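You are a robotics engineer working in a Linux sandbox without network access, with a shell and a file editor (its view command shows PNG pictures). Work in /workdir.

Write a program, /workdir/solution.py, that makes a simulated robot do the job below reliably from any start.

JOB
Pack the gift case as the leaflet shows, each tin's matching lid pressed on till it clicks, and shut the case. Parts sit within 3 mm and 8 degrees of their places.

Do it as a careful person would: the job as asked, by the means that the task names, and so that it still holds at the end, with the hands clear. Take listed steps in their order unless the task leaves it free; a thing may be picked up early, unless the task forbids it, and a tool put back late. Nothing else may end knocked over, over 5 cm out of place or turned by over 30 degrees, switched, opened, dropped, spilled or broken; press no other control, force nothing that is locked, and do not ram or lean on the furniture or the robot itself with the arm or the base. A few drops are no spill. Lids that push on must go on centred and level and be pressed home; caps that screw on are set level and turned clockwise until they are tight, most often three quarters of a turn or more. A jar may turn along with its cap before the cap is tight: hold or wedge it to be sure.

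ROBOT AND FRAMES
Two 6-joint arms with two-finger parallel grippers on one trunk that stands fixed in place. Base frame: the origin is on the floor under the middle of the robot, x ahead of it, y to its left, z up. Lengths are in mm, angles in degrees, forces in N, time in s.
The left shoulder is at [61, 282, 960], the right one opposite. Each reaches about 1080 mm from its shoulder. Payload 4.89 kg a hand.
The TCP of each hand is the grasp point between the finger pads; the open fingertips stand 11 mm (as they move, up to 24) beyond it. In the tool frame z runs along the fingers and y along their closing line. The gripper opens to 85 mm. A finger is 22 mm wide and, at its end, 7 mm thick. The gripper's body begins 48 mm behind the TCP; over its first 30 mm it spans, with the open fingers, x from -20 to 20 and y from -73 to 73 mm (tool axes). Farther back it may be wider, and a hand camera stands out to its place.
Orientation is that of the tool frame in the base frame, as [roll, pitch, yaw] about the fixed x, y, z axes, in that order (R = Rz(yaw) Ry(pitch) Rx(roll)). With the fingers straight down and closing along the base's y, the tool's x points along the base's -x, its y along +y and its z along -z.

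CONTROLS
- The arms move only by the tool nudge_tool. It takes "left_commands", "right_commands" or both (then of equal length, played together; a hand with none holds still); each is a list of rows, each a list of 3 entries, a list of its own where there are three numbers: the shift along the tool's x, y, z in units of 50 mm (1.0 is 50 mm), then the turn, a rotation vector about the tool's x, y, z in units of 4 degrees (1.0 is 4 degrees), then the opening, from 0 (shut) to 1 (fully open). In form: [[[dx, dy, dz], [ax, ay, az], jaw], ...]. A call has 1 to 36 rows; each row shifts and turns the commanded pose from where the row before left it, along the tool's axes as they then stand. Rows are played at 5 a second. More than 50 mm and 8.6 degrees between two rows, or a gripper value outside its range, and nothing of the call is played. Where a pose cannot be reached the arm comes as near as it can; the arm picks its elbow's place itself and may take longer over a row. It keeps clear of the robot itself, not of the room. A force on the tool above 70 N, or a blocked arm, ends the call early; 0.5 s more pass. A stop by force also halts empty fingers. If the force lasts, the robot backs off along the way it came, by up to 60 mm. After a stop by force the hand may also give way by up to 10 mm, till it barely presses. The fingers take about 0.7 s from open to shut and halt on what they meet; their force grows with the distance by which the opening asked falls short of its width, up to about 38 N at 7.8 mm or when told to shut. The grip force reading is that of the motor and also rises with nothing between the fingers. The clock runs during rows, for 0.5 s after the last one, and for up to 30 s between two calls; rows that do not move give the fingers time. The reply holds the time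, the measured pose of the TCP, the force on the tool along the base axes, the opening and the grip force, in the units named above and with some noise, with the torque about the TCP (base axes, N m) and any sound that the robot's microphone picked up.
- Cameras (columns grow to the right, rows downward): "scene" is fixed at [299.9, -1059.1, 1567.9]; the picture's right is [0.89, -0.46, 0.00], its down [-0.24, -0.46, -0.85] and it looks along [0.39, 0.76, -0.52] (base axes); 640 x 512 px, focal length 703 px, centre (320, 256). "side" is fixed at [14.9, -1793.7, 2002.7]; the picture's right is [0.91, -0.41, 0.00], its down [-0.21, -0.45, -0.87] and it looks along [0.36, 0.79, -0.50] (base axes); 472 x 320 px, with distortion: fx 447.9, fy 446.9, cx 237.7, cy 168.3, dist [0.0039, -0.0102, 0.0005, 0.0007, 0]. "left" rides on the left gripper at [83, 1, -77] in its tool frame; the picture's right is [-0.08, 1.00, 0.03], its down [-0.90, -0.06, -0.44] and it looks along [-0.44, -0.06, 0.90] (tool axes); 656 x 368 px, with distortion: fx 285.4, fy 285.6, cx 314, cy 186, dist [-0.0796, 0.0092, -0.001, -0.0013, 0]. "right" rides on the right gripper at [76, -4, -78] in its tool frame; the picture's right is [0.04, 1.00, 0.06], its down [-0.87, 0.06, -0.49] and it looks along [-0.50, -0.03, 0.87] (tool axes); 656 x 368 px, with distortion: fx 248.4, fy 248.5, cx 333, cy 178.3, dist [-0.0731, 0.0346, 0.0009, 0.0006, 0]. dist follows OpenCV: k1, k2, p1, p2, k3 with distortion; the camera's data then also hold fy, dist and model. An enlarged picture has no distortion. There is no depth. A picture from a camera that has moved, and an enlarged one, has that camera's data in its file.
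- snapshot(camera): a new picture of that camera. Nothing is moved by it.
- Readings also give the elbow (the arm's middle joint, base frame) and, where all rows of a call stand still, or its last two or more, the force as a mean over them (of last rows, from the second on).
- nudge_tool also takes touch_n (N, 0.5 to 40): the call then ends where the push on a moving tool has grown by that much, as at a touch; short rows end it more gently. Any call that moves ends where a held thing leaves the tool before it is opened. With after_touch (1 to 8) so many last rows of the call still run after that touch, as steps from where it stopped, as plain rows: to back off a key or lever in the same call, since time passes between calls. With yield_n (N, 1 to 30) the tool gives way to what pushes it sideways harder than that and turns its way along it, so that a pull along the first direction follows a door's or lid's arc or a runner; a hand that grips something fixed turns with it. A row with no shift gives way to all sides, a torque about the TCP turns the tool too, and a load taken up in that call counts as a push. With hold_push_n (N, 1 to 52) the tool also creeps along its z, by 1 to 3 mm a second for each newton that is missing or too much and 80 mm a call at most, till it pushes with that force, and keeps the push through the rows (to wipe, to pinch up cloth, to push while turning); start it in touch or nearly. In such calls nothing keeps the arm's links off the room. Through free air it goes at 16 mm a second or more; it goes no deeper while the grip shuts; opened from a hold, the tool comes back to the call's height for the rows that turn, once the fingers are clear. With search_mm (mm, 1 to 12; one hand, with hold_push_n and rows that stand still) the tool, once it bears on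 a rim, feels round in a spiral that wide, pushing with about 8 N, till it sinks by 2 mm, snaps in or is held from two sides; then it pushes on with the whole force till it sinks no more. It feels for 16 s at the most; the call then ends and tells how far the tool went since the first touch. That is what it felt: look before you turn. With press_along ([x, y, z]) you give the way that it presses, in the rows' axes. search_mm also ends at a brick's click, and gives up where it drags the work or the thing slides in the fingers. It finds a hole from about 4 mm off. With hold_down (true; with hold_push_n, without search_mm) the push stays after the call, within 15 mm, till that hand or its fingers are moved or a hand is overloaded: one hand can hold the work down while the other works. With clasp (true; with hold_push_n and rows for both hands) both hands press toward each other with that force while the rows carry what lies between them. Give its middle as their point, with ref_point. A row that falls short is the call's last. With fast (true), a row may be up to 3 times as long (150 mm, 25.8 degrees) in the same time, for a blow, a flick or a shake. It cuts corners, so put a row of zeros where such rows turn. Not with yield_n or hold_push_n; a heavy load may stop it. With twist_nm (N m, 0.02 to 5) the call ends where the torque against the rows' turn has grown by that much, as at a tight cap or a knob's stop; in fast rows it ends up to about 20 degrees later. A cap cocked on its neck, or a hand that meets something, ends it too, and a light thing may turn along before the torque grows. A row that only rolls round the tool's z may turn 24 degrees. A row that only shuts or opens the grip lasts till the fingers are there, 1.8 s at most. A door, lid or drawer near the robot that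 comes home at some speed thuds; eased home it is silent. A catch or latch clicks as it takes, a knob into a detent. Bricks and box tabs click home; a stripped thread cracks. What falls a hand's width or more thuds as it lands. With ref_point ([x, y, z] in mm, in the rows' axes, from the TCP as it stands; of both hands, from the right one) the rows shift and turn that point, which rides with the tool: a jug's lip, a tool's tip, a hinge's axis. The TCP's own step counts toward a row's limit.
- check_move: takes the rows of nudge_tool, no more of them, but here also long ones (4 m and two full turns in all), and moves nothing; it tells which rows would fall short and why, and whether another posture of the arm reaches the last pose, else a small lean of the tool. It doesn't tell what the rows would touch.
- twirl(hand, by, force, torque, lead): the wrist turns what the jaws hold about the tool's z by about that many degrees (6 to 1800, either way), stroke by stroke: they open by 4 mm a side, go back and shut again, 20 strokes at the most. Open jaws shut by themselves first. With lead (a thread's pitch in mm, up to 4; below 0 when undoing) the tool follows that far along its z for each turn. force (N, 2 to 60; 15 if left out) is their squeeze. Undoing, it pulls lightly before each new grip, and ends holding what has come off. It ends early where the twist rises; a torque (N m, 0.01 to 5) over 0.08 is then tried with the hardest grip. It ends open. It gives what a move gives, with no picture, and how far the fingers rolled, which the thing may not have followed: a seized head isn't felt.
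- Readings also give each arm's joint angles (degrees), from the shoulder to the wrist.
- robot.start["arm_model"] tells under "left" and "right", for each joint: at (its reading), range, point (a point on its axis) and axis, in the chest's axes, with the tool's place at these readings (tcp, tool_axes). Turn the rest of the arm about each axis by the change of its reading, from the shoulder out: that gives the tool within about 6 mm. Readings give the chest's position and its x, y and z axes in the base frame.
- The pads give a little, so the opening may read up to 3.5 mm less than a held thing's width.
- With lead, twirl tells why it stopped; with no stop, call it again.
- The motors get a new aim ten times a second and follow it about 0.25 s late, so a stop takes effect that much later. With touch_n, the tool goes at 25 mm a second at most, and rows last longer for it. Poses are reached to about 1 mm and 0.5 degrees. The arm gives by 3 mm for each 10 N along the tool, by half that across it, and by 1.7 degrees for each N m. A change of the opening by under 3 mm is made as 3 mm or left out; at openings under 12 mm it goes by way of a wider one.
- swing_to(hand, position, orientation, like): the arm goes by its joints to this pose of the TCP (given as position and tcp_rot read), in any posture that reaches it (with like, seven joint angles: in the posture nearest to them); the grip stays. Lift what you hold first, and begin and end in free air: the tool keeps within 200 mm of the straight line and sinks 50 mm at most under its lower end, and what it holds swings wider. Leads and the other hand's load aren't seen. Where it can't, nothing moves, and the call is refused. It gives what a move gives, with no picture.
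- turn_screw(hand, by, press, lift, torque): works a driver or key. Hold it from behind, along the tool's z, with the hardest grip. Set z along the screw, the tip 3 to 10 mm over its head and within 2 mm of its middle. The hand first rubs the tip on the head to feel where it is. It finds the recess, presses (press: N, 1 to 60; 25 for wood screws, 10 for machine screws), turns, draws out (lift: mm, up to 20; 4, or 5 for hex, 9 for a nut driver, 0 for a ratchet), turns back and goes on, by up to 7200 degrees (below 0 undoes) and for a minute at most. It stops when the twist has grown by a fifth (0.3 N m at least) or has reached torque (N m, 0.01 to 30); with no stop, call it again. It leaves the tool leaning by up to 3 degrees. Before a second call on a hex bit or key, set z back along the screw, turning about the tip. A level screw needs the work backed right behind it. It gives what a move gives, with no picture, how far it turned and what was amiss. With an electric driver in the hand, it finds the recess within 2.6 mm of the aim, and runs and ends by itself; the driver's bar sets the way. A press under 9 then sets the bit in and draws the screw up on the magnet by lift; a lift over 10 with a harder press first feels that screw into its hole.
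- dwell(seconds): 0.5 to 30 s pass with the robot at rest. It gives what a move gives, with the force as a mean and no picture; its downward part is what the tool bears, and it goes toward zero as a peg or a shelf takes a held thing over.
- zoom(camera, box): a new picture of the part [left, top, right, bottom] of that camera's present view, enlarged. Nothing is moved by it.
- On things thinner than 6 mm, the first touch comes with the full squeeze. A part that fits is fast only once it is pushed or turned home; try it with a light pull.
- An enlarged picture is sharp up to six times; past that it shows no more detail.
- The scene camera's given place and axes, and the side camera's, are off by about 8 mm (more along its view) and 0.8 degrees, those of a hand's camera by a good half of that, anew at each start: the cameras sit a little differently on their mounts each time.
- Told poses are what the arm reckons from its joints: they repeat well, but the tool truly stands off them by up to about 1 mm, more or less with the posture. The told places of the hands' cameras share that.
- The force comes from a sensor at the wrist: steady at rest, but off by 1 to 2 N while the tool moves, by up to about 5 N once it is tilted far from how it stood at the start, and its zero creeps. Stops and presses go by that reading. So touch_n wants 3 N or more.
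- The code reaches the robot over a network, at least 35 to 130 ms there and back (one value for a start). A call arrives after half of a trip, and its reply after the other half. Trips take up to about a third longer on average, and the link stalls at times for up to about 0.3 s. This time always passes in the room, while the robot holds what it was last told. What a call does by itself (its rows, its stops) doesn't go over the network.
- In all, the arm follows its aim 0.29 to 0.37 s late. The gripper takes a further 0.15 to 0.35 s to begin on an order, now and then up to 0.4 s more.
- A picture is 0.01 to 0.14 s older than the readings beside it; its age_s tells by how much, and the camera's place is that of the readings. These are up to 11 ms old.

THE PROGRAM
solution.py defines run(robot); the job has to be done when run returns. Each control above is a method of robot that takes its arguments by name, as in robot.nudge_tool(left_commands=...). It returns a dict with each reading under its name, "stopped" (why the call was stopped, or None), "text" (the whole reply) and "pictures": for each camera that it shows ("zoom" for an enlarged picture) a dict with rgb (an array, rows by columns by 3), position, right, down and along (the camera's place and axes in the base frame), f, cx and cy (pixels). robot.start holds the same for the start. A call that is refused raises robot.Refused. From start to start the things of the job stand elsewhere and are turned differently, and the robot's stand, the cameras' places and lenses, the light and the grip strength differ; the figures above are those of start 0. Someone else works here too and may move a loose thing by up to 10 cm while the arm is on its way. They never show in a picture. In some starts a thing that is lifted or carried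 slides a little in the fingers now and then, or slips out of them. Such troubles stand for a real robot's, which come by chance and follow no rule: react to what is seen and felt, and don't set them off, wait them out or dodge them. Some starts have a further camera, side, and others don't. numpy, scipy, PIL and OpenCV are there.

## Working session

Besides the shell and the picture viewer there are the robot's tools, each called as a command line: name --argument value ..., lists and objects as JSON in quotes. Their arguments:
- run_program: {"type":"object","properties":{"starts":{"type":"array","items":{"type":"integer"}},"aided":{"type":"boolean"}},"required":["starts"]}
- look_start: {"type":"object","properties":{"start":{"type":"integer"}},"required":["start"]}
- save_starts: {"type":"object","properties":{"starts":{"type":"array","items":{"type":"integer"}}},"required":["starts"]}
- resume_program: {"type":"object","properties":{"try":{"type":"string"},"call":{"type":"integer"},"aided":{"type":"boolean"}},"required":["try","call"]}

Start 0 reads:
clock: 0.0
left_position: [606.6, 288.6, 1007.6]
left_tcp_rot: [180.0, 0.0, -180.0]
left_wrist_force: [0.0, 0.0, 0.0]
left_ft_torque: [0.0, 0.0, 0.0]
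left_opening: 85.2
left_grip_force: 0.0
left_joint angles: [-0.3, 10.3, 0.0, 98.9, 109.1, 90.0, -0.3]
left_elbow: [136.1, 413.1, 1378.1]
right_position: [545.1, -131.6, 1077.3]
right_tcp_rot: [179.9, 0.0, -180.0]
right_wrist_force: [0.0, 0.0, 0.0]
right_ft_torque: [0.0, 0.0, 0.0]
right_opening: 85.2
right_grip_force: 0.1
right_joint angles: [17.0, 8.3, 0.0, 90.8, 99.0, 89.9, 16.9]
right_elbow: [115.9, -396.1, 1381.1]
chest position: [-0.0, 0.0, 960.0]
chest axes: [[1.0, -0.0003, 0.0], [0.0003, 1.0, 0.0], [0.0, 0.0, 1.0]]
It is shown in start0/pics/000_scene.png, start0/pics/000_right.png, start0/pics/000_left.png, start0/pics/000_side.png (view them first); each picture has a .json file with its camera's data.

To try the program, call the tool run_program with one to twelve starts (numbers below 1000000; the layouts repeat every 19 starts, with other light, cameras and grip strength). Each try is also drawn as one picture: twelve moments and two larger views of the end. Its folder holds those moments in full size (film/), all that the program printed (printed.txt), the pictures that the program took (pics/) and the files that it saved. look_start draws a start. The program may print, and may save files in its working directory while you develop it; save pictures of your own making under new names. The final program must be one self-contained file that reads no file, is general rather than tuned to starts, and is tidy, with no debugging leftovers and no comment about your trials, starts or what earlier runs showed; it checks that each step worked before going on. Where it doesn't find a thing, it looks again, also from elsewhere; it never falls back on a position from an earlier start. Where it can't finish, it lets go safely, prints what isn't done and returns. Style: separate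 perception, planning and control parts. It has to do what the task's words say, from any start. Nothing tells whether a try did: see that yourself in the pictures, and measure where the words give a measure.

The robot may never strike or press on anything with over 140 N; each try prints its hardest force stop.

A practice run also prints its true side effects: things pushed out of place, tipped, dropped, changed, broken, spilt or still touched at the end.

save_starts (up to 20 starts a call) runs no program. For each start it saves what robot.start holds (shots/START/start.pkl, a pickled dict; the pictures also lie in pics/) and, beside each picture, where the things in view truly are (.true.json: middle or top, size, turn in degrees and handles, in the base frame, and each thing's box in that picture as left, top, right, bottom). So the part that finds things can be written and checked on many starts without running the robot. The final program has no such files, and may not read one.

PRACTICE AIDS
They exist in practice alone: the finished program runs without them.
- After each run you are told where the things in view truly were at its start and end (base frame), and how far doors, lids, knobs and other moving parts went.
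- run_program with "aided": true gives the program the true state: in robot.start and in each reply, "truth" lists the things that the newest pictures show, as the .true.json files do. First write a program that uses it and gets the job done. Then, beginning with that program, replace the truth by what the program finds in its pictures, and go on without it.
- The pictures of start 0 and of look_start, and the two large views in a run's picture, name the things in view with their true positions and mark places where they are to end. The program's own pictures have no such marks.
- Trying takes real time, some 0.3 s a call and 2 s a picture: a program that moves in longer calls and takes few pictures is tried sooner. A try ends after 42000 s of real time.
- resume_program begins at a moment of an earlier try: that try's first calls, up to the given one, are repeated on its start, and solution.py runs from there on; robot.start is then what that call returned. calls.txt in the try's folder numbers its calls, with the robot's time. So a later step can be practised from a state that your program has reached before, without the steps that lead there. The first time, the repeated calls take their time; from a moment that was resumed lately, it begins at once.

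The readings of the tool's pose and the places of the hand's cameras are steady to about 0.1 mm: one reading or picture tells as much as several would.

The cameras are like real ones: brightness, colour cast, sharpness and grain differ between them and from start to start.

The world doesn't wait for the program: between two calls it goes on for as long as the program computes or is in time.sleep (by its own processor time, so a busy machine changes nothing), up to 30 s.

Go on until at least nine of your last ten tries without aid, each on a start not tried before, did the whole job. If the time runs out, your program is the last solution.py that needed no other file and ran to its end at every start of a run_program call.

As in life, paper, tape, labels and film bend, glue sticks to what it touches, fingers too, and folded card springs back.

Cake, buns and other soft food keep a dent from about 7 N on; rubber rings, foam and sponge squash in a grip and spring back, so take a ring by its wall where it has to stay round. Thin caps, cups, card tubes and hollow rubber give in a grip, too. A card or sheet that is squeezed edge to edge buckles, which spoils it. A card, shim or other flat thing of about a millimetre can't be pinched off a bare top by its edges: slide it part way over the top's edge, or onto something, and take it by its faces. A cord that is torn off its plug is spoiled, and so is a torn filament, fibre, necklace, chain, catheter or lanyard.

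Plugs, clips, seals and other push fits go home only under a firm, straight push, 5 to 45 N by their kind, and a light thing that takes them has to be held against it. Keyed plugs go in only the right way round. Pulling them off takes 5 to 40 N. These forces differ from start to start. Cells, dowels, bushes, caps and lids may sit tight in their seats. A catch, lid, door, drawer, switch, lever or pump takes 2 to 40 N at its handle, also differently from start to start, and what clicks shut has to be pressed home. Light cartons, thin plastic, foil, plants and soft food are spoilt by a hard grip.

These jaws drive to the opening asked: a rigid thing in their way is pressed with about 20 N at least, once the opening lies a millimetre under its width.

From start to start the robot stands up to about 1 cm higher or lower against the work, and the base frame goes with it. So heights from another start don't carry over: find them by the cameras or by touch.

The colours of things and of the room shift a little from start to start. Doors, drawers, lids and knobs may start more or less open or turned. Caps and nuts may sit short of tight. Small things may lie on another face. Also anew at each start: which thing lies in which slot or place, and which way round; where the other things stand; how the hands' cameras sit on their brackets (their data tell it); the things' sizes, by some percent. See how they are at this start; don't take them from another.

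```bash
cd /workdir; ls -laR . | head -50; cat start0/pics/*.json; nproc; free -g; python3 -c "import cv2, scipy, numpy; print(cv2.__version__, scipy.__version__, numpy.__version__)"
```

```text
.:
total 16
drwxr-xr-x  4 agent agent 4096 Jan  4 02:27 .
drwxr-xr-x 22 root  root  4096 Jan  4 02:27 ..
drwxr-xr-x  2 agent agent 4096 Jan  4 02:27 pics
drwxr-xr-x  3 agent agent 4096 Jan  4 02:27 start0

./pics:
total 8
drwxr-xr-x 2 agent agent 4096 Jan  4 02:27 .
drwxr-xr-x 4 agent agent 4096 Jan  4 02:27 ..

./start0:
total 12
drwxr-xr-x 3 agent agent 4096 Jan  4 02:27 .
drwxr-xr-x 4 agent agent 4096 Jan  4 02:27 ..
drwxr-xr-x 2 agent agent 4096 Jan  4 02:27 pics

./start0/pics:
total 1416
drwxr-xr-x 2 agent agent   4096 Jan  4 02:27 .
drwxr-xr-x 3 agent agent   4096 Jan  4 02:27 ..
-rw-r--r-- 1 agent agent    277 Jan  1  1970 000_left.json
-rw-r--r-- 1 agent agent 338516 Jan  1  1970 000_left.png
-rw-r--r-- 1 agent agent    276 Jan  1  1970 000_right.json
-rw-r--r-- 1 agent agent 337736 Jan  1  1970 000_right.png
-rw-r--r-- 1 agent agent    197 Jan  1  1970 000_scene.json
-rw-r--r-- 1 agent agent 478709 Jan  1  1970 000_scene.png
-rw-r--r-- 1 agent agent    274 Jan  1  1970 000_side.json
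-rw-r--r-- 1 agent agent 263304 Jan  1  1970 000_side.png
{"position": [523.8, 288.3, 1085.6], "right": [0.0789, 0.9964, -0.0287], "down": [0.8955, -0.0582, 0.4412], "along": [0.4381, -0.0605, -0.8969], "f": 285.4, "cx": 314.0, "cy": 186.0, "fy": 285.6, "dist": [-0.0796, 0.0092, -0.001, -0.0013, 0], "model": "radial", "age_s": 0.038}{"position": [469.4, -136.6, 1155.5], "right": [-0.038, 0.9979, -0.0538], "down": [0.8674, 0.0597, 0.4939], "along": [0.4961, -0.0279, -0.8678], "f": 248.4, "cx": 333.0, "cy": 178.3, "fy": 248.5, "dist": [-0.0731, 0.0346, 0.0009, 0.0006, 0], "model": "radial", "age_s": 0.046}{"position": [299.9, -1059.1, 1567.9], "right": [0.8893, -0.4572, 0.0], "down": [-0.238, -0.4629, -0.8538], "along": [0.3904, 0.7594, -0.5205], "f": 703.4, "cx": 320.0, "cy": 256.0, "age_s": 0.037}{"position": [14.9, -1793.7, 2002.7], "right": [0.9106, -0.4133, 0.0], "down": [-0.2064, -0.4547, -0.8664], "along": [0.3581, 0.789, -0.4993], "f": 447.9, "cx": 237.7, "cy": 168.3, "fy": 446.9, "dist": [0.0039, -0.0102, 0.0005, 0.0007, 0], "model": "radial", "age_s": 0.051}2
               total        used        free      shared  buff/cache   available
Mem:               3           0           3           0           0           3
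Swap:              0           0           0
4.12.0 1.16.1 2.3.5
```

View /workdir/start0/pics/000_scene.png

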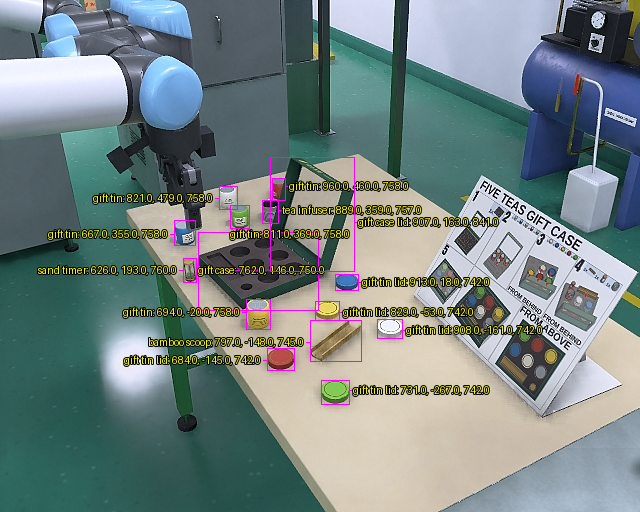

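View /workdir/start0/pics/000_right.png

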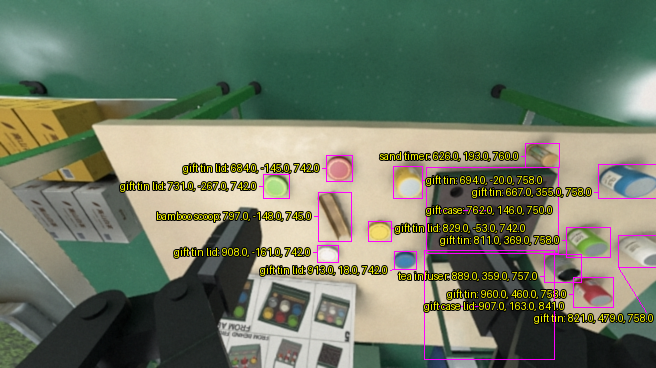

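View /workdir/start0/pics/000_left.png

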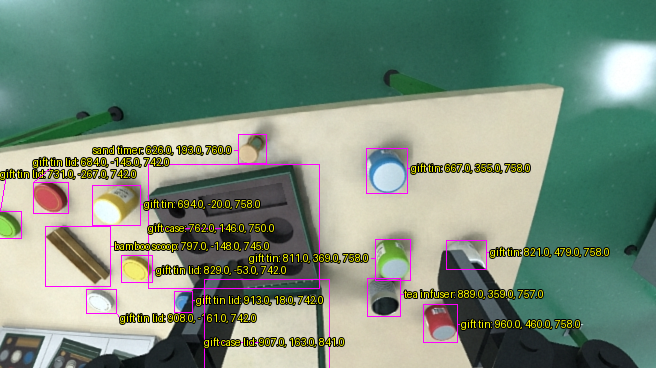

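View /workdir/start0/pics/000_side.png

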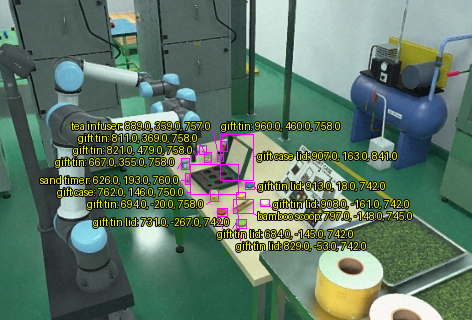

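save_starts --starts '[0,1,2,3,4,5,6,7,8,9,10,11,12,13,14,15,16,17,18,19]'

```text
shots/0: start.pkl, pics/000_scene.true.json, pics/000_right.true.json, pics/000_left.true.json, pics/000_side.true.json
shots/1: start.pkl, pics/000_scene.true.json, pics/000_right.true.json, pics/000_left.true.json, pics/000_side.true.json
shots/2: start.pkl, pics/000_scene.true.json, pics/000_right.true.json, pics/000_left.true.json, pics/000_side.true.json
shots/3: start.pkl, pics/000_scene.true.json, pics/000_right.true.json, pics/000_left.true.json, pics/000_side.true.json
shots/4: start.pkl, pics/000_scene.true.json, pics/000_right.true.json, pics/000_left.true.json, pics/000_side.true.json
shots/5: start.pkl, pics/000_scene.true.json, pics/000_right.true.json, pics/000_left.true.json, pics/000_side.true.json
shots/6: start.pkl, pics/000_scene.true.json, pics/000_right.true.json, pics/000_left.true.json, pics/000_side.true.json
shots/7: start.pkl, pics/000_scene.true.json, pics/000_right.true.json, pics/000_left.true.json, pics/000_side.true.json
shots/8: start.pkl, pics/000_scene.true.json, pics/000_right.true.json, pics/000_left.true.json, pics/000_side.true.json
shots/9: start.pkl, pics/000_scene.true.json, pics/000_right.true.json, pics/000_left.true.json, pics/000_side.true.json
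shots/10: start.pkl, pics/000_scene.true.json, pics/000_right.true.json, pics/000_left.true.json, pics/000_side.true.json
shots/11: start.pkl, pics/000_scene.true.json, pics/000_right.true.json, pics/000_left.true.json, pics/000_side.true.json
shots/12: start.pkl, pics/000_scene.true.json, pics/000_right.true.json, pics/000_left.true.json, pics/000_side.true.json
shots/13: start.pkl, pics/000_scene.true.json, pics/000_right.true.json, pics/000_left.true.json, pics/000_side.true.json
shots/14: start.pkl, pics/000_scene.true.json, pics/000_right.true.json, pics/000_left.true.json, pics/000_side.true.json
shots/15: start.pkl, pics/000_scene.true.json, pics/000_right.true.json, pics/000_left.true.json, pics/000_side.true.json
shots/16: start.pkl, pics/000_scene.true.json, pics/000_right.true.json, pics/000_left.true.json, pics/000_side.true.json
shots/17: start.pkl, pics/000_scene.true.json, pics/000_right.true.json, pics/000_left.true.json, pics/000_side.true.json
shots/18: start.pkl, pics/000_scene.true.json, pics/000_right.true.json, pics/000_left.true.json, pics/000_side.true.json
shots/19: start.pkl, pics/000_scene.true.json, pics/000_right.true.json, pics/000_left.true.json, pics/000_side.true.json
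```

```bash
cd /workdir; ls -la shots/0 shots/0/pics; cat shots/0/pics/000_scene.true.json; echo; python3 -c "
import pickle
s=pickle.load(open('shots/0/start.pkl','rb'))
for k,v in s.items():
    if k=='pictures':
        for c,p in v.items(): print(c,{a:(b.shape if a=='rgb' else b) for a,b in p.items()})
    else: print(k,':',v)
"
```

```text
shots/0:
total 2836
drwxr-xr-x  3 agent agent    4096 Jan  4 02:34 .
drwxr-xr-x 22 agent agent    4096 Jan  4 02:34 ..
drwxr-xr-x  2 agent agent    4096 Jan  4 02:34 pics
-rw-r--r--  1 agent agent 2889934 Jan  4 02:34 start.pkl

shots/0/pics:
total 1408
drwxr-xr-x 2 agent agent   4096 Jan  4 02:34 .
drwxr-xr-x 3 agent agent   4096 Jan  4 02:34 ..
-rw-r--r-- 1 agent agent    277 Jan  1  1970 000_left.json
-rw-r--r-- 1 agent agent 330894 Jan  1  1970 000_left.png
-rw-r--r-- 1 agent agent   2638 Jan  1  1970 000_left.true.json
-rw-r--r-- 1 agent agent    276 Jan  1  1970 000_right.json
-rw-r--r-- 1 agent agent 328068 Jan  1  1970 000_right.png
-rw-r--r-- 1 agent agent   2644 Jan  1  1970 000_right.true.json
-rw-r--r-- 1 agent agent    197 Jan  1  1970 000_scene.json
-rw-r--r-- 1 agent agent 476084 Jan  1  1970 000_scene.png
-rw-r--r-- 1 agent agent   2644 Jan  1  1970 000_scene.true.json
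-rw-r--r-- 1 agent agent    274 Jan  1  1970 000_side.json
-rw-r--r-- 1 agent agent 255813 Jan  1  1970 000_side.png
-rw-r--r-- 1 agent agent   2644 Jan  1  1970 000_side.true.json
{"time_s": 0.0, "things": [{"name": "gift case", "centre": [762.0, 146.0, 750.0], "size": [202.0, 183.0, 26.0], "yaw": -83.0, "tilt": 0, "foot_top_z": [737.0, 763.0], "box": [198, 232, 318, 310]}, {"name": "gift tin", "centre": [811.0, 369.0, 758.0], "size": [44.0, 44.0, 44.0], "yaw": -20.0, "tilt": 0, "foot_top_z": [737.0, 780.0], "box": [230, 205, 249, 228]}, {"name": "gift tin", "centre": [960.0, 460.0, 758.0], "size": [44.0, 44.0, 44.0], "yaw": 31.0, "tilt": 0, "foot_top_z": [737.0, 780.0], "box": [272, 178, 285, 200]}, {"name": "gift tin", "centre": [694.0, -20.0, 758.0], "size": [44.0, 44.0, 44.0], "yaw": -128.0, "tilt": 0, "foot_top_z": [737.0, 780.0], "box": [246, 299, 270, 329]}, {"name": "gift tin", "centre": [667.0, 355.0, 758.0], "size": [44.0, 44.0, 44.0], "yaw": 7.0, "tilt": 0, "foot_top_z": [737.0, 780.0], "box": [174, 220, 195, 245]}, {"name": "gift tin", "centre": [821.0, 479.0, 758.0], "size": [44.0, 44.0, 44.0], "yaw": -15.0, "tilt": 0, "foot_top_z": [737.0, 780.0], "box": [219, 186, 237, 209]}, {"name": "tea infuser", "centre": [889.0, 359.0, 757.0], "size": [44.0, 44.0, 42.0], "yaw": -79.0, "tilt": 0, "foot_top_z": [737.0, 778.0], "box": [262, 200, 278, 223]}, {"name": "sand timer", "centre": [626.0, 193.0, 760.0], "size": [23.0, 23.0, 47.0], "yaw": -8.0, "tilt": 0, "foot_top_z": [737.0, 784.0], "box": [183, 258, 196, 282]}, {"name": "bamboo scoop", "centre": [797.0, -148.0, 745.0], "size": [113.0, 30.0, 17.0], "yaw": 23.0, "tilt": 0, "foot_top_z": [737.0, 754.0], "box": [310, 320, 361, 361]}, {"name": "gift tin lid", "centre": [731.0, -267.0, 742.0], "size": [48.0, 48.0,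 11.0], "yaw": -71.0, "tilt": 0, "foot_top_z": [737.0, 748.0], "box": [321, 380, 349, 404]}, {"name": "gift tin lid", "centre": [684.0, -145.0, 742.0], "size": [48.0, 48.0, 11.0], "yaw": 102.0, "tilt": 0, "foot_top_z": [737.0, 748.0], "box": [267, 348, 294, 370]}, {"name": "gift tin lid", "centre": [829.0, -53.0, 742.0], "size": [48.0, 48.0, 11.0], "yaw": -129.0, "tilt": 0, "foot_top_z": [737.0, 748.0], "box": [315, 301, 339, 320]}, {"name": "gift tin lid", "centre": [913.0, 18.0, 742.0], "size": [48.0, 48.0, 11.0], "yaw": -124.0, "tilt": 0, "foot_top_z": [737.0, 748.0], "box": [335, 274, 358, 290]}, {"name": "gift tin lid", "centre": [908.0, -161.0, 742.0], "size": [48.0, 48.0, 11.0], "yaw": -179.0, "tilt": 0, "foot_top_z": [737.0, 748.0], "box": [377, 319, 402, 338]}, {"name": "gift case lid", "centre": [907.0, 163.0, 841.0], "handles": [[929.0, 166.0, 929.0]], "moves": "turns", "axis": [-0.11, 0.99, 0.0], "pivot": [853.0, 157.0, 763.0], "now": 110.0, "shut_open": [0.0, 110.0], "box": [270, 157, 354, 271]}]}
stopped : None
text : clock: 0.0
left_position: [606.6, 288.6, 1007.6]
left_tcp_rot: [180.0, 0.0, -180.0]
left_wrist_force: [0.0, 0.0, 0.0]
left_ft_torque: [0.0, 0.0, 0.0]
left_opening: 85.2
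left_grip_force: 0.0
left_joint angles: [-0.3, 10.3, 0.0, 98.9, 109.1, 90.0, -0.3]
left_elbow: [136.1, 413.1, 1378.1]
right_position: [545.1, -131.6, 1077.3]
right_tcp_rot: [179.9, 0.0, -180.0]
right_wrist_force: [0.0, 0.0, 0.0]
right_ft_torque: [0.0, 0.0, 0.0]
right_opening: 85.2
right_grip_force: 0.1
right_joint angles: [17.0, 8.3, 0.0, 90.8, 99.0, 89.9, 16.9]
right_elbow: [115.9, -396.1, 1381.1]
chest position: [-0.0, 0.0, 960.0]
chest axes: [[1.0, -0.0003, 0.0], [0.0003, 1.0, 0.0], [0.0, 0.0, 1.0]]
clock : 0.0
left_position : [606.6, 288.6, 1007.6]
left_tcp_rot : [180.0, 0.0, -180.0]
left_wrist_force : [0.0, 0.0, 0.0]
left_ft_torque : [0.0, 0.0, 0.0]
left_opening : 85.2
left_grip_force : 0.0
left_joint angles : [-0.3, 10.3, 0.0, 98.9, 109.1, 90.0, -0.3]
left_elbow : [136.1, 413.1, 1378.1]
right_position : [545.1, -131.6, 1077.3]
right_tcp_rot : [179.9, 0.0, -180.0]
right_wrist_force : [0.0, 0.0, 0.0]
right_ft_torque : [0.0, 0.0, 0.0]
right_opening : 85.2
right_grip_force : 0.1
right_joint angles : [17.0, 8.3, 0.0, 90.8, 99.0, 89.9, 16.9]
right_elbow : [115.9, -396.1, 1381.1]
chest position : [-0.0, 0.0, 960.0]
chest axes : [[1.0, -0.0003, 0.0], [0.0003, 1.0, 0.0], [0.0, 0.0, 1.0]]
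scene {'position': array([  299.9, -1059.1,  1567.9]), 'right': array([ 0.8893, -0.4572,  0.    ]), 'down': array([-0.238 , -0.4629, -0.8538]), 'along': array([ 0.3904,  0.7594, -0.5205]), 'f': 703.4, 'cx': 320.0, 'cy': 256.0, 'age_s': 0.037, 'rgb': (512, 640, 3)}
right {'position': array([ 469.4, -136.6, 1155.5]), 'right': array([-0.038 ,  0.9979, -0.0538]), 'down': array([0.8674, 0.0597, 0.4939]), 'along': array([ 0.4961, -0.0279, -0.8678]), 'f': 248.4, 'cx': 333.0, 'cy': 178.3, 'fy': 248.5, 'dist': array([-0.0731,  0.0346,  0.0009,  0.0006,  0.    ]), 'model': 'radial', 'age_s': 0.046, 'rgb': (368, 656, 3)}
left {'position': array([ 523.8,  288.3, 1085.6]), 'right': array([ 0.0789,  0.9964, -0.0287]), 'down': array([ 0.8955, -0.0582,  0.4412]), 'along': array([ 0.4381, -0.0605, -0.8969]), 'f': 285.4, 'cx': 314.0, 'cy': 186.0, 'fy': 285.6, 'dist': array([-0.0796,  0.0092, -0.001 , -0.0013,  0.    ]), 'model': 'radial', 'age_s': 0.038, 'rgb': (368, 656, 3)}
side {'position': array([   14.9, -1793.7,  2002.7]), 'right': array([ 0.9106, -0.4133,  0.    ]), 'down': array([-0.2064, -0.4547, -0.8664]), 'along': array([ 0.3581,  0.789 , -0.4993]), 'f': 447.9, 'cx': 237.7, 'cy': 168.3, 'fy': 446.9, 'dist': array([ 0.0039, -0.0102,  0.0005,  0.0007,  0.    ]), 'model': 'radial', 'age_s': 0.051, 'rgb': (320, 472, 3)}
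arm_model : {'left': {'at': [-0.3, 10.25, 0.0, 98.89, 109.14, 90.0, -0.29], 'range': [[-170.0, 170.0], [-95.0, 112.0], [0.0, 0.0], [2.0, 164.0], [-66.0, 273.0], [-170.0, 170.0], [-175.0, 175.0]], 'point': [[60.0, 420.0, 0.0], [60.7, 282.0, 0.0], [60.7, 282.0, 0.0], [135.7, 413.4, 418.2], [506.0, 415.3, 289.7], [506.7, 288.3, 289.7], [606.7, 288.9, 189.7]], 'axis': [[0.0, 0.0, -1.0], [-0.0053, 1.0, 0.0], [0.0, 0.0, 0.0], [-0.0053, 1.0, 0.0], [0.0053, -1.0, 0.0], [1.0, 0.0053, 0.0], [0.0, 0.0, 1.0]], 'slides': [False, False, False, False, False, False, False], 'tcp': [606.7, 288.9, 47.6], 'tool_axes': [[-1.0, -0.0002, 0.0], [-0.0002, 1.0, 0.0], [0.0, 0.0, -1.0]]}, 'right': {'at': [16.98, 8.26, 0.0, 90.75, 99.01, 89.95, 16.93], 'range': [[-170.0, 170.0], [-95.0, 112.0], [0.0, 0.0], [2.0, 164.0], [-66.0, 273.0], [-170.0, 170.0], [-175.0, 175.0]], 'point': [[60.0, -420.0, 0.0], [19.7, -288.0, 0.0], [19.7, -288.0, 0.0], [116.4, -395.5, 420.6], [486.6, -282.4, 359.2], [449.5, -160.9, 359.2], [545.2, -131.6, 259.2]], 'axis': [[0.0, 0.0, 1.0], [-0.2921, 0.9564, 0.0], [0.0, 0.0, 0.0], [-0.2921, 0.9564, 0.0], [0.2921, -0.9564, 0.0], [-0.9564, -0.2921, 0.0], [-0.0003, 0.0009, -1.0]], 'slides': [False, False, False, False, False, False, False], 'tcp': [545.1, -131.5, 117.1], 'tool_axes': [[-1.0, -0.0009, 0.0003], [-0.0009, 1.0, 0.0009], [-0.0003, 0.0009, -1.0]]}}
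```

```bash
cd /workdir; mkdir -p view; python3 -c "
import cv2,numpy as np
for g in range(4):
    ims=[cv2.imread(f'shots/{i}/pics/000_scene.png') for i in range(g*6,min(20,g*6+6))]
    print([i.shape for i in ims])
    ims=[cv2.resize(i,(640,512)) for i in ims]
    while len(ims)<6: ims.append(np.zeros_like(ims[0]))
    cv2.imwrite(f'view/sc{g}.png',np.vstack([np.hstack(ims[:3]),np.hstack(ims[3:])]))
"
```

```text
[(512, 640, 3), (512, 640, 3), (512, 640, 3), (512, 640, 3), (512, 640, 3), (512, 640, 3)]
[(512, 640, 3), (512, 640, 3), (512, 640, 3), (512, 640, 3), (512, 640, 3), (512, 640, 3)]
[(512, 640, 3), (512, 640, 3), (512, 640, 3), (512, 640, 3), (512, 640, 3), (512, 640, 3)]
[(512, 640, 3), (512, 640, 3)]
```

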